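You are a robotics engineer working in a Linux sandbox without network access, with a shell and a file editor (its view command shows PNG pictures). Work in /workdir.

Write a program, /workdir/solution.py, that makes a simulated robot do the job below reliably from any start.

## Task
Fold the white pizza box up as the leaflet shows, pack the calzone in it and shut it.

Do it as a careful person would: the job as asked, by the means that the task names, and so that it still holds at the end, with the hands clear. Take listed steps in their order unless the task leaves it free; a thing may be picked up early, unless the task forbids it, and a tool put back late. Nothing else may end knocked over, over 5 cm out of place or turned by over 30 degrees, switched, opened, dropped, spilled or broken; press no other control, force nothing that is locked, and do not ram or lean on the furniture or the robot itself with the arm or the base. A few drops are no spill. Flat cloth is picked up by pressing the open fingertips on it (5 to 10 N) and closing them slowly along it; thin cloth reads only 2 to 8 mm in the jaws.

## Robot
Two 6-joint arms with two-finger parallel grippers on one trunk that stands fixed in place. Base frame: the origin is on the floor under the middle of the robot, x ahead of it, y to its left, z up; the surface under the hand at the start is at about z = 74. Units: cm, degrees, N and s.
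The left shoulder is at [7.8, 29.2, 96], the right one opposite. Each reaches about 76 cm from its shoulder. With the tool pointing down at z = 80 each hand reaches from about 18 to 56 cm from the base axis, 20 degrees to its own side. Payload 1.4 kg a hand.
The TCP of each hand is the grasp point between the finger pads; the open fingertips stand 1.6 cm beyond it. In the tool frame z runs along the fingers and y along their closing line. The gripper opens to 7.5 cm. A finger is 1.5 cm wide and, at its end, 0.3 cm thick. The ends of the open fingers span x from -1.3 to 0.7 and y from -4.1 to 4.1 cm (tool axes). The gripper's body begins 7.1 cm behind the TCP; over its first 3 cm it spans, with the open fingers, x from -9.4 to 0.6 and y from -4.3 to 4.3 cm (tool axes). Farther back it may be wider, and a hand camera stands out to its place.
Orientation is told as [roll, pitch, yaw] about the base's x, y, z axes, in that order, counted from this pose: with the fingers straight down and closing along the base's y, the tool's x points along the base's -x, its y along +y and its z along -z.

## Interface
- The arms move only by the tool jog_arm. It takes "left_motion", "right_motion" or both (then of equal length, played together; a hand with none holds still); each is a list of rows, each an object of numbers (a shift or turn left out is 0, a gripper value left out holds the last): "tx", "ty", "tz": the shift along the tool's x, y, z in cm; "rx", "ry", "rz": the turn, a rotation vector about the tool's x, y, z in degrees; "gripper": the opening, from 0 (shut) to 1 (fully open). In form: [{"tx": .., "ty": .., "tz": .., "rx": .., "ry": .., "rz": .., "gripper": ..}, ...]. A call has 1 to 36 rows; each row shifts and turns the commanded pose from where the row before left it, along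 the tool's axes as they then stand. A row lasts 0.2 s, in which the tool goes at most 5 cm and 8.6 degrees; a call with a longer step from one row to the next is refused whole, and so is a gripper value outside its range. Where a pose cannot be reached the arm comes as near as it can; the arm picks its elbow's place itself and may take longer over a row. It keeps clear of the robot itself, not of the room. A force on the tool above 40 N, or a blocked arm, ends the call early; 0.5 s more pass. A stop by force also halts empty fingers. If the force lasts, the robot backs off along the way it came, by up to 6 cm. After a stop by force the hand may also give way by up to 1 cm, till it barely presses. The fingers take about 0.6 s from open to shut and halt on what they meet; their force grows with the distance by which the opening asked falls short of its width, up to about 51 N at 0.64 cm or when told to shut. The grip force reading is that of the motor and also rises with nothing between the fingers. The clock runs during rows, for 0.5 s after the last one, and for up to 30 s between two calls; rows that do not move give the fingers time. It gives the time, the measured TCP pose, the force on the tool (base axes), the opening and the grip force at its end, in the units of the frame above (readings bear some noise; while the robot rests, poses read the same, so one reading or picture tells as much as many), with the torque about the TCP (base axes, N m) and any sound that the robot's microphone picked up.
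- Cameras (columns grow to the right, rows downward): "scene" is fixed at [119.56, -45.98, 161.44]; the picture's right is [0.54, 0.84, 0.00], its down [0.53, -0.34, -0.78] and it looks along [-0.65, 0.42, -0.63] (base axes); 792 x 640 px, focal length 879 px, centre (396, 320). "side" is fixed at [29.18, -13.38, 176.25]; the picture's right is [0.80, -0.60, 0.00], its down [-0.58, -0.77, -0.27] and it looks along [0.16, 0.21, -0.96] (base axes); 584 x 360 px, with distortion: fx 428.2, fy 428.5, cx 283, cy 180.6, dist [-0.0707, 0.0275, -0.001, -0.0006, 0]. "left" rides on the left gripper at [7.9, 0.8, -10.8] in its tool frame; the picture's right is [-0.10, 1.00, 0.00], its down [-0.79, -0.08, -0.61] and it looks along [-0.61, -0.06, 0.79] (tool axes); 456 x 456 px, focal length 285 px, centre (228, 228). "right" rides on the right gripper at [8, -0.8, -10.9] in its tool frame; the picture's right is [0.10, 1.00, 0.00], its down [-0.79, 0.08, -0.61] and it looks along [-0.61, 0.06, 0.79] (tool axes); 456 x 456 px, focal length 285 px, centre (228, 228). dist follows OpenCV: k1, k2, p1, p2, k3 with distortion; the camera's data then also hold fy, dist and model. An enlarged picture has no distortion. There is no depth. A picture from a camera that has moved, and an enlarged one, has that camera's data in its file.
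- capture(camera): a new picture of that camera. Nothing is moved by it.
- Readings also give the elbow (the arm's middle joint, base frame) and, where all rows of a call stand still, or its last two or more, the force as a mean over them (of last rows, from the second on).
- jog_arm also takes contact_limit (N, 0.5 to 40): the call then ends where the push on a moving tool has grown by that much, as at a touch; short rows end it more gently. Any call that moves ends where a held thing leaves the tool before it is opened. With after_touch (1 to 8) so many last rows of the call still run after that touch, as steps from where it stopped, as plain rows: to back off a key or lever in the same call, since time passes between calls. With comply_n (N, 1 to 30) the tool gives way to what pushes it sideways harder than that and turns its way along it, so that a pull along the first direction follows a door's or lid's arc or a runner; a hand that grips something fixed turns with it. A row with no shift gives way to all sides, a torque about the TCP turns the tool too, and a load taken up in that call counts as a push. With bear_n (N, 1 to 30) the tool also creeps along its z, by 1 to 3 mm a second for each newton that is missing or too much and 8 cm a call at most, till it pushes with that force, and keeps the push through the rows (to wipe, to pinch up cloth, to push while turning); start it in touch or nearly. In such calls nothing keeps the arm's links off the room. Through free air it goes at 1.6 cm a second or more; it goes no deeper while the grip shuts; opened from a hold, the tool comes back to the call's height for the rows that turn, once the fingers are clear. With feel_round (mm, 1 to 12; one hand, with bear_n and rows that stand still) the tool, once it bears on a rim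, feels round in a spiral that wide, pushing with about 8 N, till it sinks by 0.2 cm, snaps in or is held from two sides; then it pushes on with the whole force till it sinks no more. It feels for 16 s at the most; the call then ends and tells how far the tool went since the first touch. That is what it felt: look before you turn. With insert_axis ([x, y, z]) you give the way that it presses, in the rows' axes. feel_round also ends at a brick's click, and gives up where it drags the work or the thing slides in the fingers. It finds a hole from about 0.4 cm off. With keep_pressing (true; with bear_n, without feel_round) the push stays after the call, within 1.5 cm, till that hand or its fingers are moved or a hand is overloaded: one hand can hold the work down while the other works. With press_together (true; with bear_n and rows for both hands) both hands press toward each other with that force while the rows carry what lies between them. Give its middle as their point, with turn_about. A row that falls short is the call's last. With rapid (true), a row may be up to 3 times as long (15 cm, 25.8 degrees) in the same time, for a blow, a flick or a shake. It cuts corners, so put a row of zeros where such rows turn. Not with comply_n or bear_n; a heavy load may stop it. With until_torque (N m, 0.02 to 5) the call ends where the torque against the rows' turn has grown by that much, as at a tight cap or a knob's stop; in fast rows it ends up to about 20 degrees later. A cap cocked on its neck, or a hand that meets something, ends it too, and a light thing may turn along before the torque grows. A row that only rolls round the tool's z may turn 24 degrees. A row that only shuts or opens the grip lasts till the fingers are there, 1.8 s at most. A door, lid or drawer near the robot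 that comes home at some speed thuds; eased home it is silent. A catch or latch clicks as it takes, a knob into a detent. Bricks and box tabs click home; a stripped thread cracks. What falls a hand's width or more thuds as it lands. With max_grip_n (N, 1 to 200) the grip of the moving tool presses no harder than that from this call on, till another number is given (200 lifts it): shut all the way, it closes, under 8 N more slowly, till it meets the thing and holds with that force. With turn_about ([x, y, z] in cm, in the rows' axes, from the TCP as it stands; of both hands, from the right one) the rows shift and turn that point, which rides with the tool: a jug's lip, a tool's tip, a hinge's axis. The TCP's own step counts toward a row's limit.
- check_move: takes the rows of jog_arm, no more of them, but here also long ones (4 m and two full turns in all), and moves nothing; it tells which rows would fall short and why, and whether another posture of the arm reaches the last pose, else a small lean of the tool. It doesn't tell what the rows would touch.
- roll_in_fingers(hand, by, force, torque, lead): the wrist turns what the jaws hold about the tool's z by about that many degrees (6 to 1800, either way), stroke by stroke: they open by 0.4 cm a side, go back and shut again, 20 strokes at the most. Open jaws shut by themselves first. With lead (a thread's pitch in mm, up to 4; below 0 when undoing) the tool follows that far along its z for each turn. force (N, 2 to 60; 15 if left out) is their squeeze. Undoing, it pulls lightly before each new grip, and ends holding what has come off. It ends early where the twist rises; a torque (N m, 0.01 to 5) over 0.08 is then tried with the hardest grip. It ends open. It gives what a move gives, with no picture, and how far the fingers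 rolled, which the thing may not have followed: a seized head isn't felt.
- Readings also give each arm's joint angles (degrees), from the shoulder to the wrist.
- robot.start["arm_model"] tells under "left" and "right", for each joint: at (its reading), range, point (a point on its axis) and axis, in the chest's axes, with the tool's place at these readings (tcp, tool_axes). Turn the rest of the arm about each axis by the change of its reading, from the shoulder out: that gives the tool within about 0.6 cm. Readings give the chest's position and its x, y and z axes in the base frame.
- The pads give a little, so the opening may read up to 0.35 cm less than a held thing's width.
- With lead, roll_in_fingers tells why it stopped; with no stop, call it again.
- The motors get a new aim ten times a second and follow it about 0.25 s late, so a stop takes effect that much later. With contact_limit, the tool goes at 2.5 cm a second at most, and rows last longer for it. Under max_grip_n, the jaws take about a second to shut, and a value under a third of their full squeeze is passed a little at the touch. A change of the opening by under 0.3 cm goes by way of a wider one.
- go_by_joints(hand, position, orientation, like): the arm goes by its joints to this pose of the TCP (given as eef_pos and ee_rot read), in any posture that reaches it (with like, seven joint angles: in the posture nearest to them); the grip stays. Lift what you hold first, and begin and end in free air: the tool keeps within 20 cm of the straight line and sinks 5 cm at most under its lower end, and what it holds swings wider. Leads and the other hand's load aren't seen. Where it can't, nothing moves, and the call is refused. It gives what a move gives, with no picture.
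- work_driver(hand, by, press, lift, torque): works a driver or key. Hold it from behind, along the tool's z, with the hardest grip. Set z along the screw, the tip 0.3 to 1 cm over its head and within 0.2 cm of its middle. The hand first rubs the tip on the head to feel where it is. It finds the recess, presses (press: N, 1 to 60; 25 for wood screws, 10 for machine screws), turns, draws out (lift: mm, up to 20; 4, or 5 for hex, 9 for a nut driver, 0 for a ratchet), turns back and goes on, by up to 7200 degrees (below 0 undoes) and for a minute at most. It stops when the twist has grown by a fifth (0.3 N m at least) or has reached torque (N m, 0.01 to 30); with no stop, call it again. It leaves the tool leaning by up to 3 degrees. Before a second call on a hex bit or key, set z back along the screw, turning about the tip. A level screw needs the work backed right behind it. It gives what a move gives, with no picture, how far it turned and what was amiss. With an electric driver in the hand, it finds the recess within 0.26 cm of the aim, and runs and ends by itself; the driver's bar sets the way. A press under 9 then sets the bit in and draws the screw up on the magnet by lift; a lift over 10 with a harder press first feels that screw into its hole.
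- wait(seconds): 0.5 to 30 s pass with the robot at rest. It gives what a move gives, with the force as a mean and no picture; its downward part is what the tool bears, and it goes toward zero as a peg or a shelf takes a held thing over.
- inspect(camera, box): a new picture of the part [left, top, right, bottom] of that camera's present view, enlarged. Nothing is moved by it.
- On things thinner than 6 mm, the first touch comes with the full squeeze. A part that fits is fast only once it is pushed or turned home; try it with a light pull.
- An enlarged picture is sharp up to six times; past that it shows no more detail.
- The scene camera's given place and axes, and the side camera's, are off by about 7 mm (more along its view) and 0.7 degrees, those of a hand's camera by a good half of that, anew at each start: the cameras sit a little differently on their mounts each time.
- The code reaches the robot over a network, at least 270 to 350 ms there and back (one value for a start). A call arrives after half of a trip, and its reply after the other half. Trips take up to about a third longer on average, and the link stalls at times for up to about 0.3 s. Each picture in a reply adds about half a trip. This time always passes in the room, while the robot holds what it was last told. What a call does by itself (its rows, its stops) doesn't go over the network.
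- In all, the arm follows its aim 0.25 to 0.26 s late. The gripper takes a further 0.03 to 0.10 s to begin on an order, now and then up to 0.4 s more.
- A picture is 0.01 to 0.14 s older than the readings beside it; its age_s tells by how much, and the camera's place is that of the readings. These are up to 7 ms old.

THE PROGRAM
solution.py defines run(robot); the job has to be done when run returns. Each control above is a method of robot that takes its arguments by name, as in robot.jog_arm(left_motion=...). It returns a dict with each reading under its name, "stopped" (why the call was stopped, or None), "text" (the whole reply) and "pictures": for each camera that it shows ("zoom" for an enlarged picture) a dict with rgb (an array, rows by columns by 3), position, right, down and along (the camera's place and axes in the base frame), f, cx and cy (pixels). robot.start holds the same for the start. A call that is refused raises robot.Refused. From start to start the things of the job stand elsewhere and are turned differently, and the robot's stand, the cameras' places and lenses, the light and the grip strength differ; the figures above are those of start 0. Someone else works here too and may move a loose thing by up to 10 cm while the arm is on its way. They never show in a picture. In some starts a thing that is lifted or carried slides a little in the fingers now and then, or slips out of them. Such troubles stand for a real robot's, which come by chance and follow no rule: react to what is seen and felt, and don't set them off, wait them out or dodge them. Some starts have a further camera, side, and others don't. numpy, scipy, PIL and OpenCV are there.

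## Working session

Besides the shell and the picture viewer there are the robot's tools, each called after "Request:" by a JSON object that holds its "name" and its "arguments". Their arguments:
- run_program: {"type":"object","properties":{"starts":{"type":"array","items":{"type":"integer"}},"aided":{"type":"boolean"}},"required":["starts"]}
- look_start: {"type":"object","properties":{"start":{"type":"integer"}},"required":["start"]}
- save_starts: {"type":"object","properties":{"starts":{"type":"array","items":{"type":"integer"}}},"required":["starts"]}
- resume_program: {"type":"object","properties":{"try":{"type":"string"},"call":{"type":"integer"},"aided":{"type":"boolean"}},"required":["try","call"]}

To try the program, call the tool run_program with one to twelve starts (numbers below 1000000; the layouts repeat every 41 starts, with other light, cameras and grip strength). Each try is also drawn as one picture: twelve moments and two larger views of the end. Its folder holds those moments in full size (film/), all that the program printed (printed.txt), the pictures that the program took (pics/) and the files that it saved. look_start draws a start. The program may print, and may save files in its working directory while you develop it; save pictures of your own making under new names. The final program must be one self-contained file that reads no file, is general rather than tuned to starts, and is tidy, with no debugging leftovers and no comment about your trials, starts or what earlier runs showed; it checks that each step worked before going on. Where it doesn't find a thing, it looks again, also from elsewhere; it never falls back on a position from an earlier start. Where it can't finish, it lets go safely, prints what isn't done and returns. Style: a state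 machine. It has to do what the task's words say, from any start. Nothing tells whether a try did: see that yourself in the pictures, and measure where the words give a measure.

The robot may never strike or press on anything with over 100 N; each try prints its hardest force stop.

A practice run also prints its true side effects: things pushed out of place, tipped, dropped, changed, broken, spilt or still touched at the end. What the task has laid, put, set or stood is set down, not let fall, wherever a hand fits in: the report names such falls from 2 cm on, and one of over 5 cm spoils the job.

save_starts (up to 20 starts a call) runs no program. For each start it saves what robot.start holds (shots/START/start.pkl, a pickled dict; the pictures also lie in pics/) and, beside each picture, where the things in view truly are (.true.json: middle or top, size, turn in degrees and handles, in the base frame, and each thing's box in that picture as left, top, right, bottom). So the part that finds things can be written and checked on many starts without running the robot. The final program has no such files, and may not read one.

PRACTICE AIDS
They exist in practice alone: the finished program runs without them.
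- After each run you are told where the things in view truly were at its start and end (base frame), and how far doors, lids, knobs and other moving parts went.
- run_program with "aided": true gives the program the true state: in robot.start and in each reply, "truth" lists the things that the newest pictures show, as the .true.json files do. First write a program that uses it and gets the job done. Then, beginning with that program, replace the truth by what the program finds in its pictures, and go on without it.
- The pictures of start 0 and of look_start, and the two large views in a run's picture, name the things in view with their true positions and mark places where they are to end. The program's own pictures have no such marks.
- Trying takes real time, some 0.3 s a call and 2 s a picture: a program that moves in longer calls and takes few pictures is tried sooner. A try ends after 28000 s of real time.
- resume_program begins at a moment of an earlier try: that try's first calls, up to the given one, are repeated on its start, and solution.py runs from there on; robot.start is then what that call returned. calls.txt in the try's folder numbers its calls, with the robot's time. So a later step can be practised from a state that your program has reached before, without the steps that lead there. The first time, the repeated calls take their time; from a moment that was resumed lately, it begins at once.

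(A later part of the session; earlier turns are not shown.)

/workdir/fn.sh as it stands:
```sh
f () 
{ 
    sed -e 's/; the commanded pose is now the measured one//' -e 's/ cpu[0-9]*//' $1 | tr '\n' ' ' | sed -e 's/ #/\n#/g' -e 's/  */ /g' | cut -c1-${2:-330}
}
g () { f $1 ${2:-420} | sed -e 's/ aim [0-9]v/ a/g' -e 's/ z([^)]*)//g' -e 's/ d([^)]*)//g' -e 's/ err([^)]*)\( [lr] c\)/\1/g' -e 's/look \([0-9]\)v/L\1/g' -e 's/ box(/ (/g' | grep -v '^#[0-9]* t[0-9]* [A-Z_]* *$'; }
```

```bash
cd /workdir && . ./fn.sh; g runs/095_start262/log.txt 220 | tail -70
```

```text
#0 t0 SURVEY calibrate box (35.5 16.3 -17.4) leaf [ 69.85 15.5 -98.48] board [ 54.4 -18.95 -46.88] edge None
#8 t7 CALIBRATE crease_front box (35.2 16.4 -17.2) leaf [ 69.4 15.5 -98.48] board [ 53.95 -18.5 -48.75] edge (0, np.float64(20.5)) gauge [ 0.05 -0.01 -0.1 ] scene (0.0 -0.1 -0.5 -0.3 0.1 0.2) side (0.1 -0.3 0.1 0.2 -0.1 
#41 t106 CREASE_FRONT a l c0.4 L4 (35.1 16.4 -17.4) iw=-1
#52 t137 CREASE_FRONT a l c0.4 L4 (35.1 16.4 -17.6) iw=-1
#62 t160 CREASE_FRONT a l c0.6 !! 67 ['stopped in row 15 (left hand): the held thing left the tool'] !! 69 ["left hand out of reach, approached as far as the arm ca
#69 t181 RECOVER L6 (35.9 20.8 -17.0) iw=9
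#76 t184 CREASE_FRONT a l c0.7 L4 (36.0 21.2 -17.3) iw=22
#86 t210 RAISE_SIDES a l c0.9 L4 (36.0 21.2 -17.5) ls=4
#96 t234 RAISE_SIDES goal (30.0 11.2 -33.5) 1s slide a l c0.0 !! 108 ["right hand out of reach, approached as far as the arm can: row 3 (row 3: the arm would meet the robot's body; s
#108 t261 RECOVER L6 (29.2 9.6 -31.6) 
#116 t266 RAISE_SIDES goal (35.2 19.6 -31.6) 1s slide a l c0.0 L4 (34.1 18.4 -31.4) goal (38.1 26.4 -31.4) 1s slide a l c0.0 L4 (
#158 t361 RAISE_SIDES a l c0.3 L4 (38.4 25.5 -29.9) ls=14
#168 t382 RAISE_SIDES goal (32.4 35.5 -33.9) 1s slide a l c0.0 L4 (33.8 34.0 -31.0) a l c2.3 L4 (34.0 33.8 -30.9) rs=0
#194 t433 RAISE_SIDES goal (38.0 39.8 -22.9) 1s slide a l c0.0 L4 (37.9 39.7 -25.3) a l c0.6 L4 (37.8 39.7 -25.3) ls=27
#218 t490 RAISE_SIDES goal (37.8 21.7 34.7) 9s slide a l c0.0 !! 224 ['stopped in row 2 (right hand): the arm was blocked (hand on something outside)'] Trouble while raising the sid
#224 t517 RECOVER L4 (37.9 38.7 -24.2) 
#230 t522 RAISE_SIDES goal (37.9 42.7 -40.2) 1s slide a l c0.0 !! 238 ['stopped in row 1 (right hand): the arm was blocked (hand on something outside)'] Trouble while raising the sid
#238 t537 RECOVER L4 (37.9 38.7 -24.5) 
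#244 t543 RAISE_SIDES goal (37.9 30.7 47.5) 7s slide a l c0.0 L6 (37.7 39.6 -19.3) slide a l c0.0 L6 (37.3 39.7 -16.6) slide aim 
#308 t659 RECOVER L4 (37.0 39.0 3.2) 
#314 t664 RAISE_SIDES goal (35.0 43.0 -36.8) 1s slide a l c0.0 L6 (37.0 41.0 -1.6) iw=16 slide a l c0.0 L4 (37.3 41.5 -8.3) sl
```

```bash
cd /workdir && sed -n '1,400p' runs/095_start262/log.txt | cut -c1-260 | sed -n '14,75p'
```

```text
   aim 1v err(0.3 0.1 -0.0) l c0.4 z(-0.0 0.1 -1.0) d(0.2 0.1 -0.0)
   look 4v box(35.1 16.4 -17.6) iw=-1
#62 t160 cpu11 CREASE_FRONT
   aim 1v err(0.3 0.0 -0.2) l c0.6 z(-0.0 0.1 -1.0) d(0.2 0.1 -0.0)
  !! 67 ['stopped in row 15 (left hand): the held thing left the tool; the commanded pose is now the measured one']
  !! 69 ["left hand out of reach, approached as far as the arm can: row 1 (row 1: the arm can't take that pose from this posture; short by 0.0 cm and 4.0 degrees)"]
Trouble while creasing the inner wall: the left hand was stopped: out of reach
#69 t181 cpu12 RECOVER
   look 6v box(35.9 20.8 -17.0) iw=9
#76 t184 cpu14 CREASE_FRONT
   aim 1v l c0.7 z(-0.0 0.1 -1.0) d(-0.0 0.1 0.0)
   look 4v box(36.0 21.2 -17.3) iw=22
#86 t210 cpu14 CREASE_FRONT
#86 t210 cpu14 RAISE_SIDES
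   aim 1v l c0.9 z(0.1 -0.2 -1.0) d(0.1 -0.1 0.0)
   look 4v box(36.0 21.2 -17.5) ls=4
#96 t234 cpu15 RAISE_SIDES
   goal (30.0 11.2 -33.5) 1s
   slide
   aim 1v l c0.0 z(0.0 -0.0 -1.0) d(0.0 -0.1 0.0)
  !! 108 ["right hand out of reach, approached as far as the arm can: row 3 (row 3: the arm would meet the robot's body; short by 0.4 cm and 0.0 degrees)"]
Trouble while raising the side walls: a hand was stopped: out of reach
#108 t261 cpu17 RECOVER
   look 6v box(29.2 9.6 -31.6) 
#116 t266 cpu17 RAISE_SIDES
   goal (35.2 19.6 -31.6) 1s
   slide
   aim 1v l c0.0 z(0.0 0.0 -1.0) d(-0.0 0.1 -0.0)
   look 4v box(34.1 18.4 -31.4) 
   goal (38.1 26.4 -31.4) 1s
   slide
   aim 1v l c0.0 z(0.0 0.0 -1.0) d(0.1 -0.0 0.1)
   look 4v box(37.8 25.7 -30.6) 
   aim 1v l c0.8 z(0.1 0.2 -1.0) d(-0.0 0.0 0.0)
   look 4v box(38.2 25.5 -30.0) ls=10
#158 t361 cpu21 RAISE_SIDES
   aim 1v l c0.3 z(0.1 0.0 -1.0) d(0.0 -0.2 0.0)
   look 4v box(38.4 25.5 -29.9) ls=14
#168 t382 cpu22 RAISE_SIDES
   goal (32.4 35.5 -33.9) 1s
   slide
   aim 1v l c0.0 z(0.0 -0.0 -1.0) d(0.1 0.0 0.0)
   look 4v box(33.8 34.0 -31.0) 
   aim 1v l c2.3 z(-0.0 -0.3 -0.9) d(-0.2 -0.2 -0.0)
   look 4v box(34.0 33.8 -30.9) rs=0
#194 t433 cpu24 RAISE_SIDES
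   goal (38.0 39.8 -22.9) 1s
   slide
   aim 1v l c0.0 z(0.0 0.0 -1.0) d(0.1 -0.0 0.0)
   look 4v box(37.9 39.7 -25.3) 
   aim 1v l c0.6 z(0.1 0.2 -1.0) d(0.0 0.0 0.0)
   look 4v box(37.8 39.7 -25.3) ls=27
#218 t490 cpu26 RAISE_SIDES
   goal (37.8 21.7 34.7) 9s
   slide
   aim 1v l c0.0 z(0.0 -0.0 -1.0) d(0.0 -0.1 -0.0)
  !! 224 ['stopped in row 2 (right hand): the arm was blocked (hand on something outside); the commanded pose is now the measured one']
Trouble while raising the side walls: a hand was stopped: stopped in row 2 (right hand): the arm was blocked (hand on something outside); the commanded pose is now the measured one
#224 t517 cpu37 RECOVER
   look 4v box(37.9 38.7 -24.2) 
#230 t522 cpu38 RAISE_SIDES
   goal (37.9 42.7 -40.2) 1s
```

```bash
cd /workdir && cat src/k_job.py
```

```text
# ---------------------------------------------------------------- the job

EARS = [f'{side} {end} ear' for end in ENDS for side in SIDES]
WINGS = [f'{side} lid wing' for side in SIDES]
SIDE_WALLS = [f'{side} side' for side in SIDES]
RAISED = {'front wall': 51, 'wall top': 3, 'inner wall': 27}
SPRUNG = {'front wall': 52, 'wall top': 36, 'inner wall': 76}
SHUT = {'back wall': 88, 'lid': 93, 'lid flap': 86, **dict.fromkeys(WINGS, 90)}
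AJAR = {'back wall': 42, 'lid': 19}
CREASED = 18
SOFT_GRIP = 5
# What each state is to bring about, and how often it may be entered.
STATES = {
    'survey': ('finding the blank, the leaflet and the board', 3),
    'calibrate': ('measuring the arms against the blank', 3),
    'crease_front': ('creasing the inner wall', 9),
    'raise_sides': ('raising the side walls', 20),
    'fold_ears': ('folding the ears in', 16),
    'square_sides': ('setting the side walls upright', 20),
    'raise_front': ('raising the front wall', 8),
    'roll_front': ('rolling the inner wall in and latching it', 9),
    'fold_flap': ('folding the flap of the lid', 10),
    'fold_wings': ('folding the wings of the lid', 22),
    'raise_lid': ('raising the back wall and the lid', 7),
    'pack': ('packing the calzone', 9),
    'shut_lid': ('shutting the lid', 7),
    'press_lid': ('pressing the lid home', 8),
    'finish': ('clearing the hands', 4),
    'recover': ('getting clear and finding the box again', 25)}


class Job(Worker):
    """The state machine. Each state takes one step, looks at the outcome and names the state that follows."""

    def __init__(self, robot):
        super().__init__(robot)
        self.views, self.strokes, self.interrupted = [], Counter(), 'survey'

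    def run(self, state='survey'):
        visits = Counter()
        while state:
            visits[state] += 1
            if visits[state] > STATES[state][1]:
                return self.give_up(self.interrupted if state == 'recover' else state)
            before = self.box
            try:
                following = getattr(self, state)()
            except (Trouble, self.hands.robot.Refused) as trouble:
                print(f'Trouble while {STATES[state][0]}: {trouble}')
                self.interrupted = self.interrupted if state == 'recover' else state
                self.setbacks += 1
                following = 'recover'
            if 'recover' not in (state, following):
                in_vain = state == following and np.abs(numbers_of(self.box) - numbers_of(before))[3:].max() < 5
                self.setbacks = self.setbacks + 1 if in_vain else 0
            state = following
        print('The box is folded, the calzone is in it and the lid is shut.')

    def give_up(self, state):
        with suppress(Trouble, self.hands.robot.Refused):
            self.let_go()
        left = list(STATES)[list(STATES).index(state):-2] or [state]
        print('Not done: ' + '; '.join(STATES[name][0] for name in left) + '.')

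    def recover(self):
        self.let_go()
        if self.edge:
            self.look(self.box, self.handled)
        return self.interrupted

    def survey(self):
        """Find the blank and what stands round it, from more lookouts if the first are not enough."""
        views = []
        for k, posture in enumerate(LOOKOUTS):
            views += self.lookout(posture)
            if k in (0, 3):
                views += [self.eyes.take(camera) for camera in self.eyes.fixed]
            self.box = self.eyes.find_blank(views) if k else None
            if self.box and self.find_things(views):
                self.views = views
                return 'calibrate'
        raise Trouble('they are not all to be seen')

    def find_things(self, views):
        views = [view.without(map(self.box.outline, NAMES)) for view in views]
        self.leaflet, self.board = find_leaflet(views), find_board(views)
        return self.leaflet is not None and self.board is not None

    def calibrate(self):
        """Each hand looks at the blank from many sides, which tells how its arm and its camera err."""
        views, targets = self.views, self.box.at(np.array([0, -9, 9, 0, 0]), np.array([0, 0, 0, -12, 18]))
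        points = edges_of(self.box, self.box.middle + Z * 99).points
        for hand in HANDS:
            plans = [plan for plan in self.outlooks(hand, targets, (24, 32), 300) if self.in_sight(plan, points).sum() > 70]
            for plan in tour(plans, self.hands.joints(hand), 8):
                with suppress(Trouble):
                    self.approach(plan)
                    views.append(self.eyes.take(hand, self.screens))
                    self.box = self.eyes.align(views, views[-1:], self.box)
                    for each in HANDS:
                        self.hands.settle(each)
        views = [view for view in views if self.eyes.shows(view, self.box)]
        if min(sum(view.camera == hand for view in views) for hand in HANDS) < 4 or not self.find_things(views):
            return 'survey'
        self.box = self.eyes.align(views, [], self.box)
        self.edge = find_edge([view.without(map(self.box.outline, NAMES), self.things) for view in views], self.box, self.leaflet[2] + 90)
        self.views = []
        return 'crease_front' if self.edge else 'survey'

    def crease_front(self):
        """The inner wall's edge is bent up now, while a hand still has room to pinch it."""
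        if sum(self.box.angles[name] for name in FRONT) > CREASED:
            return 'raise_sides'
        self.break_crease('inner wall')
        return 'crease_front'

    def wanting(self, names, angle, ease):
        """Those of these creases that are not folded far enough; each stroke on one lowers the demand."""
        return [name for name in names if self.box.angles[name] < angle - ease * min(self.strokes[name], 3)]

    def one_of(self, names):
        """The first of these; after each setback, the next."""
        return names[self.setbacks % len(names)]

    def fold(self, name, stroke, top, hold, rest):
        """One more pinch or sweep on a panel. Where the finger has slipped off before, it goes in deeper."""
        slips = min(self.strokes['slip', name], 2)
        if self.box.angles[name] < CREASED + 4.5 * slips:
            self.break_crease(name)
        else:
            self.sweep(partial(stroke, name=name, top=top + 3 * min(self.strokes[name], 3), lap=1.2 + 0.45 * slips), name, hold, rest)
            self.strokes[name if self.box.angles[name] > rest - 20 else ('slip', name)] += 1

    def raise_sides(self):
        names = self.wanting(SIDE_WALLS, 86, 4)
        if not names:
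            return 'fold_ears'
        self.fold(self.one_of(sorted(names, key=lambda name: -round(self.box.angles[name] / 10))), side_sweep, 162, 25, 89)
        return 'raise_sides'

    def fold_ears(self):
        names, hands = self.wanting(EARS, 88, 3), self.hands
        if not names:
            return 'square_sides'
        name = self.one_of(sorted(names, key=lambda name: self.choose(ear_sweep(self.box, name))[0]))
        hand, path, _ = self.begin(partial(ear_sweep, name=name))
        self.come_down(hand, path)
        hands.track({hand: path[2:3]}, 3)
        hands.move(hand, path[3:5])
        self.come_down(hand, path[4:])
        hands.move(hand, path[6:8], 1.0)
        if not hands.track({hand: path[8:-2]}, 4, jam=2):
            raise Trouble('an ear has jammed')
        hands.wait(15)
        hands.move(hand, path[-2:], 1.5)
        hands.settle(hand)
        self.strokes[name] += 1
        self.look(self.box.folded({PANELS[name].parent: 78, name: 92}), [PANELS[name].parent, name])
        return 'fold_ears'

    def square_sides(self):
        """A side wall that leans out holds its ear too high for the inner wall to roll over it."""
        for name in SIDE_WALLS:
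            if self.box.angles[name] < 87 - 3 * self.strokes['upright', name]:
                hand, path, _ = self.begin(partial(uprighting, name=name))
                self.hold_wall(hand, path)
                self.strokes['upright', name] += 1
                self.look(self.box.folded({name: 90}), [name])
                return 'square_sides'
        return 'raise_front'

    def raise_front(self):
        hands = self.hands
        if self.box.angles['front wall'] > 35:
            return 'roll_front'
        hand, path, _ = self.begin(front_raise, lambda box: front_roll(box.folded(RAISED)))
        self.come_down(hand, path)
        hands.move(hand, path[2:5], 1.0)
        hands.track({hand: path[5:]})
        hands.wait(10)
        end = path[-1]._replace(force=NO_FORCE)
        hands.move(hand, [end._replace(tip=end.tip + Z * up - self.box.v * out) for up, out in ((1.5, 1), (3, 4), (3, 8))], 1.5)
        hands.settle(hand)
        self.look(self.box.folded(RAISED), ['front wall'])
        return 'raise_front'

    def roll_front(self):
        """Roll the inner wall in, squeeze the double wall flat, and press on its top until the tabs click home."""
        hands = self.hands
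        if self.box.latched:
            return 'fold_flap'
        hand, path, _ = self.begin(partial(front_roll, wider=self.strokes['roll'] % 3 * 0.4))
        self.strokes['roll'] += 1
        wall, clicks = path[-1], hands.clicks
        self.come_down(hand, path)
        hands.move(hand, path[2:4], 1.0)
        hands.track({hand: path[4:6]}, 6)
        for pose in path[6:-2]:
            hands.track({hand: [pose]}, 8, free=self.box.v, max_grip_n=25)
            if hands.pose(hand)[0][2] > pose.tip[2] + 2:
                break
        for lean, down in ((0, 26), (0, 31), (-10, 31), (-16, 31), (0, 35)):
            astride = 0.5 < hands.opening(hand) < 3.2 and hands.pose(hand)[0][2] < wall.tip[2] + 2.2
            if not astride or hands.clicks >= clicks + 2:
                break
            grip = wall._replace(axes=turn(self.box.u, lean) @ wall.axes, force=NO_FORCE)
            loosened = [shut_jaws(grip, hands.opening(hand) + 0.4)] * 4 * (down > 26)
            if not hands.play({hand: loosened + [grip] * 7}, max_grip_n=FULL_GRIP) and 0.5 < hands.opening(hand) < 1.25:
                pressing = wall._replace(force=-Z * down, spot=HEEL)
                hands.play({hand: [pressing] * 6}, max_grip_n=4)
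                hands.play({hand: [shut_jaws(pressing, 1.3)] * 6})
        loose = hands.goal[hand]._replace(gap=hands.opening(hand) + 2, force=NO_FORCE, tip=hands.pose(hand)[0] + Z * 0.7)
        hands.move(hand, [loose] * 4 + [loose._replace(tip=loose.tip + Z * 7)], max_grip_n=FULL_GRIP)
        hands.settle(hand)
        if hands.clicks >= clicks + 2:
            self.look(self.box.folded(LATCHED))
        else:
            self.look(self.box.folded(LATCHED if hands.clicks > clicks else SPRUNG), ['front wall'])
        for name in SIDE_WALLS:
            self.strokes['upright', name] = 0
        return 'roll_front' if self.box.latched else 'square_sides'

    def flap_wanting(self):
        return self.wanting(['lid flap'], 54, 3)

    def fold_flap(self):
        """The flap is folded only part of the way, as its spring is what holds the lid shut."""
        if not self.flap_wanting():
            return 'fold_wings'
        self.fold('lid flap', lid_sweep, 115, 3, 62)
        return 'fold_flap'

    def fold_wings(self):
        names = self.wanting(WINGS, 92, 1)
        if not names:
            return 'fold_flap' if self.flap_wanting() else 'raise_lid'
        self.fold(self.one_of(sorted(names, key=lambda name: -round(self.box.angles[name] / 10))), lid_sweep, 165, 25, 94)
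        return 'fold_wings'

    def raise_lid(self):
        hands = self.hands
        if self.box.slope > 8:
            return 'pack'
        hand, path, _ = self.begin(hoist)
        hands.move(hand, path[1:2], 2)
        hands.move(hand, path[2:3] * 5, max_grip_n=12)
        hands.move(hand, [pose._replace(force=Z * 2) for pose in path[3:-2]], 1.5)
        hands.wait(8)
        hands.move(hand, path[-4:-6:-1], 1.5)
        loose = shut_jaws(path[-5], 2.5)
        hands.move(hand, [loose] * 4 + [loose._replace(tip=loose.tip + Z * 8)], max_grip_n=FULL_GRIP)
        hands.settle(hand)
        self.look(self.box.folded({'back wall': 14, 'lid': -2.5}), ['back wall'])
        return 'raise_lid'

    def see_calzone(self, views, near, span):
        """Where the calzone lies, on the board, on the table or in the box; None if these views do not show it."""
        place = find_calzone(views, near, span)
        if place is None:
            return None
        foot = np.r_[place[:2], TABLE]
        in_box = np.abs((foot - self.box.middle) @ self.box.axes).max() < 8
        height = CARD if in_box else BOARD * (block_gap(foot, board_blocks(self.board)[:1]) < 0)
        place, score = fit_calzone(views, place, height)
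        return Lie(np.r_[place[:2], TABLE + height], place[2]) if score > 0.3 else None

    def locate_calzone(self):
        """Find the calzone and its board, from the lookouts if need be. Gives the calzone and the views of it."""
        for posture in (None, *LOOKOUTS[2:]):
            for hand in HANDS * (posture is not None):
                self.travel(hand, mirrored(posture, hand), JAWS)
            views = [self.eyes.take(camera) for camera in (*self.eyes.fixed, *HANDS)]
            self.see_board(views)
            calzone = self.see_calzone(views, (self.board + self.box.middle) / 2, 32)
            if calzone:
                return calzone, views
        raise Trouble('the calzone is not to be seen')

    def see_board(self, views):
        board = find_board(views, self.board, 14)
        self.board = self.board if board is None else board

    def pack_plans(self, calzone, box):
        """The cost of packing the calzone in a box, and the best plans to pick it up and to put it down."""
        best, beside = (np.inf, None, None), [board_blocks(self.board)[0], calzone_block(calzone)]
        for arm in self.arms.values():
            for pick in feasible(arm, pick_ways(calzone), leaflet_blocks(self.leaflet), box.blocks(), beside, 6):
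                for put in feasible(arm, put_ways(box, pick.path[2], calzone), leaflet_blocks(self.leaflet), box.blocks(), most=1):
                    best = min(best, (pick.cost / 3 + put.cost, pick, put), key=lambda plans: plans[0])
        return best

    def pack(self):
        hands = self.hands
        calzone, views = self.locate_calzone()
        ends = calzone.foot + level(calzone.yaw) * np.array([[-5.2], [5.2]])
        if np.abs((ends - self.box.middle) @ self.box.axes).max() < 8.3:
            self.contents = [calzone_block(calzone)]
            return 'shut_lid'
        self.arrange(lambda box, _: self.pack_plans(calzone, box)[0])
        _, pick, put = self.pack_plans(calzone, self.box)
        if pick is None:
            raise Trouble('no arm reaches both the calzone and the box')
        hand = pick.hand
        self.make_way(pick)
        self.make_way(put)
        self.approach(pick)
        close = [self.eyes.take(camera, points=calzone.foot + RING * 12) for camera in (hand, *self.eyes.fixed)]
        seen = self.see_calzone(close, calzone.foot, 4)
        if seen is None or np.linalg.norm(seen.foot - calzone.foot) > 1.8 or abs(wrap(seen.yaw - calzone.yaw, 180)) > 15:
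            return 'pack'
        calzone = self.see_calzone(views + close, calzone.foot, 4) or seen
        path = nearest_path(pick_ways(calzone), pick.path[1], 0)
        if self.pick_up(hand, path):
            self.travel(hand, put.q[0], 0, SOFT_GRIP, load=3)
        if hands.opening(hand) > 2 and hands.goal[hand].gap == 0:
            path = nearest_path(put_ways(self.box, path[2], calzone), put.path[1], 0)
            hands.move(hand, [shut_jaws(pose) for pose in path[1:3]], 1.5, max_grip_n=SOFT_GRIP)
            hands.move(hand, path[3:4] * 4 + path[4:], 2)
        hands.settle(hand)
        self.look(self.box)
        return 'pack'

    def pick_up(self, hand, path):
        """Grip the calzone gently and lift it, unless the jaws have caught only its narrow end or its top."""
        hands = self.hands
        self.come_down(hand, path)
        hands.track({hand: path[2:3]}, 3)
        grip = shut_jaws(hands.goal[hand])
        grip = grip._replace(force=grip.force - Z * 1.5)
        hands.move(hand, [shut_jaws(grip, JAWS)] * 3 + [grip] * 9, max_grip_n=SOFT_GRIP)
        if hands.opening(hand) < 4.9 - 0.4 * self.strokes['pick']:
            self.strokes['pick'] += 1
            hands.move(hand, path[2:3] * 4 + path[3:], 2)
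            return False
        hands.move(hand, [shut_jaws(path[3])], 1.5, max_grip_n=SOFT_GRIP)
        return hands.opening(hand) > 2

    def shut_lid(self):
        """One hand brings the lid over from behind while the other tucks its flap in behind the front wall."""
        hands = self.hands
        if self.box.slope > 150:
            return 'press_lid'
        hand, path, tuck = self.begin(shut)
        other, over = OTHER[hand], len(path) - len(TUCK)
        self.come_down(hand, path)
        hands.move(hand, path[2:4], 1.0)
        if not hands.track({hand: path[4:over]}, 3, jam=1.3):
            self.back_off(hand, path[:over])
            raise Trouble('a wing has caught on a side wall')
        for deeper in (0, 0.5, 1, None):
            hands.move(other, tuck[4:6], 2)
            if deeper is None:
                self.back_off(hand, path[:over])
                raise Trouble('the flap does not go in behind the front wall')
            both = {hand: path[over:], other: [pose._replace(tip=pose.tip + self.box.v * deeper) for pose in tuck[5:]]}
            if hands.track({each: both[each][1:TUCKED] for each in HANDS}, 6, 1.0, jam=1.5):
                break
            hands.play({each: both[each][TUCKED - 3::-2] for each in HANDS}, 1.5)
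        hands.play({each: [pose for pose in both[each][TUCKED:] for _ in range(2)] for each in HANDS}, 1.5)
        hands.move(other, tuck[:1])
        hands.settle(other)
        self.pin = None
        self.back_off(hand, path[:over])
        hands.wait(10)
        self.look(self.box.folded(SHUT), ['back wall', 'lid flap'])
        return 'shut_lid'

    def back_off(self, hand, path):
        """Let the lid spring open again, with the hand that pushed it going back along its path."""
        here = np.argmin([np.linalg.norm(pose.tip - self.hands.pose(hand)[0]) for pose in path])
        self.hands.move(hand, [pose._replace(force=NO_FORCE) for pose in path[here:6:-1]] + path[:1], 1.8)
        self.hands.settle(hand)
        self.box = self.box.folded(AJAR)

    def press_lid(self):
        """A lid whose flap is in, but not all the way, is pressed down near its front edge."""
        hands = self.hands
        if self.box.slope < 150:
            return 'shut_lid'
        if self.is_shut():
            return 'finish'
        hand, path, _ = self.begin(press)
        self.come_down(hand, path)
        hands.track({hand: path[2:]}, 4, 1.0)
        hands.wait(5)
        hands.move(hand, path[1::-1], 1.5)
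        hands.settle(hand)
        self.strokes['press'] += 1
        self.look(self.box.folded(SHUT), ['back wall'])
        return 'press_lid'

    def is_shut(self):
        return self.box.slope > (177 if self.strokes['press'] else 179.5)

    def finish(self):
        for hand in HANDS:
            self.travel(hand, mirrored(PARKING[1], hand), 0)
        self.look(self.box, ['back wall'])
        return None if self.is_shut() else 'press_lid'


def tour(plans, start, count):
    """Some of the plans, with postures as unlike as can be, in an order that keeps the ways between them short."""
    postures, chosen = np.array([start] + [plan.q[0] for plan in plans]), [0]
    apart = np.linalg.norm((postures[:, None] - postures) * [1.5, 1.5, 1.5, 1, 1, 0.5], axis=-1)
    for _ in range(min(count, len(plans))):
        chosen.append(apart[chosen].min(0).argmax())
    order = [chosen.pop(0)]
    while chosen:
        order.append(chosen.pop(apart[order[-1], chosen].argmin()))
    return [plans[k - 1] for k in order[1:]]


def run(robot):
    Job(robot).run()
```

```bash
cd /workdir && cat src/f_work.py src/j_work.py
```

```text
# ---------------------------------------------------------------- working with one hand while the other holds

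PIN_FORCE = 16.0
SLIDE_FORCE = 9.0
HOVER = 8.5
EASY = 5.5
PARKING = np.array([(swing, -22, 100, 70, 90, 0) for swing in (0, 20, 40, 60, 80)], float)
# The box before a stroke, the ways to do it, the ways to hold the card down meanwhile, the panels that the
# fingers may touch, the room that those sweep, and the points under which the table has to be.
Stroke = namedtuple('Stroke', 'box ways pins touched swept borne near', defaults=[()])


def pin_ways(spots, costs):
    """Shut fingers come down on one of some spots of the card and press on it."""
    axes = attitudes((0, 20, 40), 8, 6)
    tips = spots[:, None] + Z * bulge(axes, -Z)[:, None]
    tips = tips[:, :, None] + Z * np.array([HOVER, 3, 0, 0])[:, None]
    cost = np.asarray(costs)[:, None] + (lean_of(axes) / 35) ** 2
    return Ways(tips.reshape(-1, 4, 3), np.tile(axes, (len(spots), 1, 1))[:, None], np.zeros(4),
                -Z * np.array([0, 0, 0, PIN_FORCE])[:, None], cost.ravel())


def carry_ways(road, name, angle):
    """The jaws take a standing wall, hold it at an angle and draw the box along a road by it."""
    heights = np.r_[HOVER - 2.5, 0, 0, [0.4] * (len(road) - 1), 0, 0, HOVER - 2.5][:, None]
    gaps = np.r_[4, 4, [0] * (len(road) + 1), 3, 3]
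    places, tilts, flips = np.array(list(itertools.product((0, -3.5, 3.5), range(-40, 41, 10), (1, -1)))).T[..., None]
    stops = [box.folded({name: angle}) for box in road[:1] * 2 + road + road[-1:] * 3]
    axes, shifts = (np.array(part) for part in zip(*(box.frame(name) for box in stops)))
    hinge, out = PANELS[name].hinge, PANELS[name].out
    along = np.cross(out, Z)
    tips = shifts + apply(axes, (hinge + out * 2.6 + along * places)[:, None]) + Z * heights
    axes = axes @ tool(along * sin(tilts) - out * cos(tilts), Z * flips)[:, None]
    return Ways(tips, axes, gaps, np.zeros((len(stops), 3)), ((places / 5) ** 2 + (tilts / 35) ** 2)[:, 0])


class Bench:
    """Both arms at work on the box, among the things that are to stay as they are."""

    def __init__(self, hands):
        self.hands, self.arms = hands, hands.arms
        self.box = self.leaflet = self.board = self.edge = self.pin = None
        self.setbacks, self.random = 0, np.random.default_rng(0)

    def whims(self, count):
        """Random costs that make the choices differ after a setback."""
        return 0.7 * self.setbacks * self.random.random(count)

    @property
    def things(self):
        return leaflet_blocks(self.leaflet) + board_blocks(self.board)

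    def travel(self, hand, end, gap, grip=FULL_GRIP, polite=True, load=0.0):
        """Take a hand, and a load of some size, to a posture; the other makes way if it has to and can."""
        hands, arm, other = self.hands, self.arms[hand], OTHER[hand]
        card = [block._replace(half=block.half + load) for block in self.box.blocks()]

        def find(margin):
            return route(arm, hands.joints(hand), end, gap, self.things, card, hands.shells(other), margin)

        stops = find(3.0)
        if stops is None and polite and not (self.pin and self.pin.hand == other):
            self.park(other, arm.shells(np.linspace(hands.joints(hand), end, 6), gap), False)
            stops = find(3.0)
        stops = stops or find(1.5) or find(0.3)
        if stops is None:
            raise Trouble(f'no clear way for the {hand} arm')
        path, last = [], hands.joints(hand)
        for stop in stops:
            count = int(np.abs(stop - last).max() / 3) + 2
            path += [Pose(*arm.pose(q), gap, NO_FORCE) for q in np.linspace(last, stop, count)[1:]]
            last = stop
        hands.settle(hand)
        hands.move(hand, thinned(path), 4.5, max_grip_n=grip)
        hands.settle(hand)

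    def park(self, hand, shells, polite=True):
        """Draw an arm up and back, well clear of these shells of the other."""
        if self.pin and self.pin.hand == hand:
            self.unpin()
        arm, gap = self.arms[hand], self.hands.goal[hand].gap
        places = PARKING * [1 if hand == 'left' else -1, 1, 1, 1, 1, 1]
        room = np.minimum(arm_gap(arm.shells(places, gap)[:, None], shells).min(1) - 6,
                          clearance(arm.balls(places, gap), self.things, self.box.blocks()))
        place = places[np.argmax(np.minimum(room, 3) - np.abs(places[:, 0]) / 60)]
        if np.abs(self.hands.joints(hand) - place).max() > 8:
            self.travel(hand, place, gap, polite=polite)

    def approach(self, plan):
        self.travel(plan.hand, plan.q[0], plan.path[0].gap)

    def on_table(self, points):
        """How far points lie inside the table's near edge."""
        return points @ self.edge[0] - self.edge[1]

    def roads(self):
        return Roads(self.box, self.leaflet, self.board, self.on_table)

    def choose(self, stroke):
        """The cost of a stroke, the best plan for it, and that for the hand that holds the card down."""
        best, card = (np.inf, None, None), stroke.box.blocks(stroke.touched)
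        borne = self.on_table(stroke.borne).min(-1) > 1
        if not borne.any():
            return best
        ways = stroke.ways._replace(cost=np.where(borne, stroke.ways.cost + self.whims(len(stroke.ways.cost)), np.inf))
        if stroke.pins:
            tipping = (self.on_table(stroke.pins.tips[:, -1]) < 2) & (stroke.pins.forces[-1, 2] < 0)
            holds = stroke.pins._replace(cost=np.where(tipping, np.inf, stroke.pins.cost))
        for hand in HANDS:
            works = feasible(self.arms[hand], ways, self.things, card, stroke.swept, 30)
            if works and works[0].cost < best[0]:
                choice = (works[0].cost, works[0], None)
                if stroke.pins:
                    pins = feasible(self.arms[OTHER[hand]], holds, self.things, stroke.near or stroke.box.blocks(), most=600)
                    moments = np.arange(len(stroke.pins.gaps) - len(stroke.ways.gaps), len(stroke.pins.gaps))
                    choice = best_pair(works, pins, np.maximum(moments, 3))
                best = min(best, choice, key=lambda choice: choice[0])
        return best

    def better_place(self, rate):
        """The best place for the box, by rate(box, limit) and the effort to take it there; None if it may stay."""
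        best, goal = rate(self.box, np.inf), None
        if best < EASY:
            return None
        roads = self.roads()
        efforts = roads.efforts + self.whims(len(roads.efforts)) + np.maximum(-roads.room, 0) * 2 + 1
        tried = np.where(roads.efforts > 0, roads.apart(self.box), 0)
        for spacing in (0.75, 0.4):
            for k in np.argsort(efforts):
                if efforts[k] + 1 >= best:
                    break
                if tried[k] >= spacing:
                    tried = np.minimum(tried, roads.apart(roads.box(k)))
                    cost = rate(roads.box(k), best - efforts[k]) + efforts[k]
                    if cost < best:
                        best, goal = cost, roads.box(k)
            if np.isfinite(best):
                return goal
        raise Trouble('there is no place for the box where the arms reach it')

    def rate(self, strokes, box, limit):
        """The cost of the hardest of these strokes on a box, as far as it is under the limit."""
        worst = 0
        for stroke in strokes:
            worst = max(worst, self.choose(stroke(box))[0])
            if worst >= limit:
                break
        return worst

    def carry_plans(self, road):
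        """A plan for one hand to draw the box along a road by a standing wall."""
        plans = []
        for name in ('left side', 'right side', 'front wall'):
            if abs(self.box.angles[name] - 90) < 24:
                eared = all(self.box.angles[ear] > 60 for ear in carried_by(name)[1:])
                ways = carry_ways(road, name, 89 if self.box.latched else 95 if eared else 84)
                ways = ways._replace(cost=ways.cost + self.whims(len(ways.cost)))
                plans += [plan for hand in HANDS for plan in feasible(self.arms[hand], ways, self.things, [])
                          if clears(plan, road[:1] * 2 + road[-1:] * 2, [name, 'wall top', 'inner wall'])]
        return sorted(plans, key=lambda plan: plan.cost)[:1]

    def make_way(self, plan):
        """Park the other arm if it is near the path of this plan."""
        if arm_gap(plan.shells, self.hands.shells(OTHER[plan.hand])).min() < 7:
            self.park(OTHER[plan.hand], plan.shells)

    def slide_plans(self, road):
        """Plans for both hands to press on the card, well apart, and take it along a road."""
        stops = road[:1] * 3 + road + road[-1:] * 2
        heights = np.r_[HOVER, 3, [0] * (len(road) + 2), HOVER]
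        forces = -Z * SLIDE_FORCE * np.r_[0, 0, 0, [1] * len(road), 0, 0][:, None]
        axes = attitudes((0, 20, 40), 8, 6)
        spots = np.array(list(itertools.product((-4.5, 0, 4.5), (-5, 0, 5))) + [
            (u, v) for v, name in ((-12, 'front wall'), (12, 'back wall')) for u in (-4, 4)
            if abs(self.box.angles[name]) < 4])
        tracks = np.stack([box.at(*spots.T, CARD) for box in stops], 1)
        tracks = tracks[self.on_table(tracks).min(1) > 2]
        tips = (tracks + Z * heights[:, None])[:, None] + Z * bulge(axes, -Z)[:, None, None]
        ways = Ways(tips.reshape(-1, len(stops), 3), np.tile(axes, (len(tracks), 1, 1))[:, None], np.zeros(len(stops)),
                    forces, np.tile((lean_of(axes) / 35) ** 2, len(tracks)))
        plans = [[plan for plan in feasible(self.arms[hand], ways, self.things, [], most=150) if clears(plan, stops)]
                 for hand in HANDS]
        if not all(plans):
            return None
        for plan in plans[0] + plans[1]:
            forces = [pose.force for pose in with_drag(plan.path[3:-2])]
            plan.cost += 0.4 * max(np.abs(plan.arm.strain(plan.q[4:-2], forces)).max() - 5, 0) ** 2
        left, right = (np.array([plan.balls[2, 0] for plan in side]) for side in plans)
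        apart = np.linalg.norm(left[:, None] - right, axis=-1)
        cost, *pair = best_pair(*plans, np.arange(len(stops)), np.where(apart > 9, np.maximum(4 - apart / 4, 0) ** 2, np.inf))
        return pair if np.isfinite(cost) else None

    def unpin(self):
        if self.pin:
            pin, self.pin = self.pin, None
            if arm_gap(pin.shells, self.hands.shells(OTHER[pin.hand])).min() < ARM_ROOM:
                self.pin = pin
                self.park(OTHER[pin.hand], pin.shells)
                self.pin = None
            self.hands.play({pin.hand: pin.path[2::-1]})
            self.hands.settle(pin.hand)


def clears(plan, stops, touched=()):
    """Whether an arm that moves with the box from stop to stop is clear of its other panels, at both ends."""
    return all((block_gap(plan.balls[k], stops[k].blocks(touched)) - RADII).min() > 0.2 for k in (1, -2))


def with_drag(path):
    """A path for sliding, with the force that the table's friction takes."""
    return [pose._replace(force=pose.force + unit(pose.tip - last.tip) * 0.5 * SLIDE_FORCE)
            for last, pose in zip(path, path[1:])]


def thinned(path):
    """Every pose of a dense path that a row at full speed would end on."""
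    kept = [path[0]]
    for pose, after in zip(path[1:], path[2:]):
        if Hands.rows_for(kept[-1], after, 4.5) > 1:
            kept.append(pose)
    return kept + path[-1:]


# ---------------------------------------------------------------- looking and doing

LOOKOUTS = np.array([(swing, -22, 100, 85, 90, 0) for swing in (0, -40, -20, 20)], float)
# The line of sight, in a hand camera's axes, to the part of its picture that the fingers leave free.
FREE_SIGHT = unit([0, -0.36, 1])


def mirrored(q, hand):
    return q * [1 if hand == 'left' else -1, 1, 1, 1, 1, 1]


def shut_jaws(pose, gap=0.0):
    return pose._replace(gap=gap)


class Worker(Bench):
    """The bench with eyes: it finds things, and aims each stroke by what it sees just before."""

    def __init__(self, robot):
        super().__init__(Hands(robot))
        self.eyes = Eyes(self.hands)
        self.contents, self.handled = [], []

    def lookout(self, posture):
        """Both arms go to a posture that is high and near their shoulders; gives their pictures from there."""
        for hand in HANDS:
            self.hands.settle(hand)
        paths = {hand: [Pose(*arm.pose(q), JAWS, NO_FORCE) for q in np.linspace(self.hands.joints(hand), mirrored(posture, hand), 9)[1:]]
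                 for hand, arm in self.arms.items()}
        trouble = self.hands.play(paths, 4.5)
        if trouble:
            raise Trouble(f'the arms were stopped: {trouble}')
        return [self.eyes.take(hand) for hand in HANDS]

    def outlooks(self, hand, targets, distances, most=40):
        """Plans for a hand to have one of the targets in the free part of its camera's picture."""
        axes = attitudes((0, 20, 40), 8, 12)
        position, camera = self.eyes.mounted(hand, np.zeros(3), axes)
        tips = np.array([target - position - camera @ FREE_SIGHT * distance for target in targets for distance in distances])
        axes = np.tile(axes, (len(tips), 1, 1))
        tips = tips.reshape(-1, 3)
        high = tips[:, 2] > TABLE + HOVER
        ways = Ways(tips[high, None], axes[high, None], np.zeros(1), np.zeros((1, 3)), self.random.random(high.sum()))
        room = [block._replace(half=block.half + 2) for block in self.things + self.box.blocks()]
        return feasible(self.arms[hand], ways, room, [], most=most)

    def in_sight(self, plan, points):
        """Which of these points the camera has in the free part of its picture at a plan's start."""
        position, axes = self.eyes.mounted(plan.hand, *plan.path[0][:2])
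        local = (points - position) @ axes
        x, y = (local[:, :2] / np.maximum(local[:, 2:], 0.01)).T
        return (np.abs(x) < 0.76) & (y > -0.76) & (y < np.minimum(np.abs(x) - 0.25, 0.3))

    def view_from_elsewhere(self, box, names, views):
        """A hand's picture of some panels, from another side than these views."""
        target = np.concatenate([box.outline(name) for name in names]).mean(0)
        sides = unit(np.array([view.position for view in views if view.camera in HANDS] + [target - Z]) - target)

        def merit(plan):
            position = self.eyes.mounted(plan.hand, *plan.path[0][:2])[0]
            edges = edges_of(box, position, NAMES if 'base' in names else names)
            return (np.sqrt(edges.weights @ self.in_sight(plan, edges.points)) * min(1 - (sides @ unit(position - target)).max(), 0.15)
                    / (1 + np.abs(plan.q[0] - self.hands.joints(plan.hand)).max() / 200))

        plans = [plan for hand in HANDS for plan in self.outlooks(hand, [target], (22, 30), 25)]
        if not plans:
            raise Trouble('no hand can look at the box')
        plan = max(plans, key=merit)
        self.approach(plan)
        return self.eyes.take(plan.hand, self.screens)

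    @property
    def screens(self):
        """What may stand between a camera and the box."""
        return leaflet_blocks(self.leaflet) + self.contents

    def fixed_views(self, box, margin):
        points = box.rim()
        return [self.eyes.take(camera, self.screens, points + unit(points - box.middle) * margin) for camera in self.eyes.fixed]

    def look(self, expected, loose=()):
        """Find the box, which should be as expected but for its loose creases; look from elsewhere until that is sure."""
        self.unpin()
        self.box, self.handled = expected, loose
        views = [self.eyes.take(hand, self.screens) for hand in HANDS] + self.fixed_views(expected, 3)
        fit = self.eyes.locate(views, expected, loose)
        if 'base' in fit.unsure:
            views = views[:2] + self.fixed_views(expected, 14)
            fit = self.eyes.search(views, expected, loose)
        for _ in range(3):
            if not fit.unsure:
                break
            if 'base' not in fit.unsure:
                self.box = fit.box
            views.append(self.view_from_elsewhere(self.box, fit.unsure, views))
            fit = self.eyes.search(views, expected, loose) if 'base' in fit.unsure else self.eyes.locate(views, expected, loose, fit.box)
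        if 'base' in fit.unsure:
            raise Trouble('the box is not to be seen')
        self.box, self.handled = fit.box, []

    def aim(self, plan, ways):
        """With a hand at a plan's start, see that the box is still there; gives the plan's path for the box as it is."""
        def changed(fit):
            change = np.abs(numbers_of(fit.box) - numbers_of(self.box))
            return 'base' in fit.unsure or change.max() > 15 or np.linalg.norm(change[:2]) > 1.5

        views = [self.eyes.take(plan.hand, self.screens)]
        fit = self.eyes.locate(views, self.box, shift=0.4)
        if fit.unsure or changed(fit):
            views += [self.eyes.take(OTHER[plan.hand], self.screens)] + self.fixed_views(self.box, 3)
            fit = self.eyes.locate(views, self.box, shift=0.4)
        if changed(fit):
            raise Trouble('the box is not as it was')
        self.box = fit.box
        view, first = views[0], plan.path[1]
        astray = view.slack[3:] + np.cross(np.radians(view.slack[:3]), first.tip - view.pivot)
        return nearest_path(ways(self.box), first, -astray)

    def arrange(self, rate):
        """Take the box, if need be, to a place for which rate(box, limit) is low."""
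        for _ in range(3):
            goal = self.better_place(rate)
            if not goal:
                return
            for _ in range(5):
                if self.move_box(self.roads().to(goal)):
                    break
            if rate(self.box, np.inf) < EASY + 2:
                return

    def move_box(self, road):
        """Take the box along a road as far as one hold allows. Tells whether that was all the way."""
        for count in sorted({min(len(road), count) for count in (20, 16, 13, 10, 8, 6, 5, 4, 3, 2)} - {1}, reverse=True):
            plans = self.carry_plans(road[:count]) or self.slide_plans(road[:count])
            if plans and max(plan.cost for plan in plans) < 3 + 18 / count:
                (self.slide if len(plans) > 1 else self.carry)(plans)
                self.look(road[count - 1])
                return count == len(road)
        if len(road) > 1:
            raise Trouble('the arms cannot move the box from there')
        return True

    def carry(self, plans):
        plan, = plans
        self.make_way(plan)
        self.approach(plan)
        self.hold_wall(plan.hand, self.aim(plan, self.carried(plan)))

    def hold_wall(self, hand, path):
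        """Grip a standing wall, take it along a path and let go of it."""
        self.hands.move(hand, path[1:2], 2)
        self.hands.move(hand, path[2:3] * 5 + path[3:-2], 1.5, max_grip_n=30)
        self.hands.move(hand, path[-2:-1] * 4 + path[-1:], 2)
        self.hands.settle(hand)

    def carried(self, plan):
        """A plan's ways as they are for a box that lies a little differently."""
        middle = self.box.middle
        return lambda box: plan.ways._replace(tips=plan.ways.tips + box.middle - middle)

    def slide(self, plans):
        hands = self.hands
        self.make_way(plans[0])
        for plan in plans:
            self.approach(plan)
        self.aim(plans[0], self.carried(plans[0]))
        for part, pace in ((slice(1, 2), 3), (slice(2, 4), 1.5), (None, 0), (slice(-2, None), 3)):
            if part is None:
                hands.track({plan.hand: with_drag(plan.path[3:-2]) for plan in plans}, free=Z)
            elif hands.play({plan.hand: plan.path[part] for plan in plans}, pace):
                raise Trouble('sliding the box was stopped')
            if pace == 3:
                for hand in HANDS:
                    hands.settle(hand)

    def begin(self, stroke, *later):
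        """Get ready for stroke(box): the box within reach for it and later ones, one hand holding it if need be.

        Gives the other hand, which is then at the stroke's start, its path, and the path of the one that holds.
        """
        hands, held = self.hands, None
        self.arrange(partial(self.rate, (stroke, *later)))
        _, work, pin = self.choose(stroke(self.box))
        if work is None:
            raise Trouble('the arms do not reach there')
        self.make_way(pin or work)
        if pin:
            self.approach(pin)
            pin.path = held = self.aim(pin, lambda box: stroke(box).pins)
            hands.move(pin.hand, held[1:2])
            hands.settle(pin.hand)
            self.pin = pin
            hands.move(pin.hand, held[2:4], 1.5)
        self.approach(work)
        path = self.aim(work, lambda box: stroke(box).ways)
        touched = stroke(self.box).touched
        self.handled = ['front wall'] if 'front wall' in touched else ['back wall'] if 'lid' in touched else touched
        return work.hand, path, held

    def come_down(self, hand, path):
        self.hands.move(hand, path[1:2])
        self.hands.settle(hand)

    def break_crease(self, name):
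        """Pinch a flat panel's edge up."""
        hands = self.hands
        hand, path, _ = self.begin(partial(pinch, name=name))
        self.come_down(hand, path)
        hands.move(hand, [path[2], path[3], path[3]], 1.0)
        hands.move(hand, [shut_jaws(pose) for pose in path[3:4] * 5 + path[4:8]], 1.5, max_grip_n=14)
        hands.move(hand, [path[7]._replace(force=path[7].force * 0.3)] * 5 + path[8:], 2.5, max_grip_n=FULL_GRIP)
        hands.settle(hand)
        self.look(self.box.folded({name: 22}), [name])

    def sweep(self, stroke, name, hold, rest):
        """Fold a panel well past where it is to rest, hold it there, and let it spring back."""
        hands = self.hands
        hand, path, _ = self.begin(stroke)
        self.come_down(hand, path)
        hands.move(hand, path[2:5], 1.0)
        hands.track({hand: path[5:]})
        hands.wait(hold)
        back = [pose._replace(force=NO_FORCE, tip=pose.tip - unit(pose.force) * 0.3) for pose in path[:6:-1]]
        hands.move(hand, back + path[:1], 1.8)
        hands.settle(hand)
        self.look(self.box.folded({name: rest}), carried_by(name))

    def let_go(self):
        """Take both hands out of whatever they are in, and up."""
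        for hand in sorted(HANDS, key=lambda hand: bool(self.pin and self.pin.hand == hand)):
            gap = self.hands.opening(hand)
            self.hands.settle(hand, gap + 1.5 if gap > 0.15 else 0)
            here = self.hands.goal[hand]
            rise = TABLE + HOVER + 1.5 - here.tip[2]
            if rise > 2:
                out = here._replace(tip=here.tip - here.axes[:, 2] * min(rise, 3))
                self.hands.play({hand: [here] * 4 + [out, out._replace(tip=np.r_[out.tip[:2], here.tip[2] + rise])]}, 2, max_grip_n=FULL_GRIP)
                self.hands.settle(hand)
        self.pin = None


def nearest_path(ways, pose, shift):
    """Of some ways, the one whose second pose is nearest to this, shifted."""
    axes = np.broadcast_to(ways.axes, ways.tips.shape + (3,))
    k = np.argmin(np.linalg.norm(ways.tips[:, 1] - pose.tip, axis=-1) + 10 * np.linalg.norm(axes[:, 1] - pose.axes, axis=(1, 2)))
    return [Pose(*pose) for pose in zip(ways.tips[k] + shift, axes[k], ways.gaps, ways.forces)]
```

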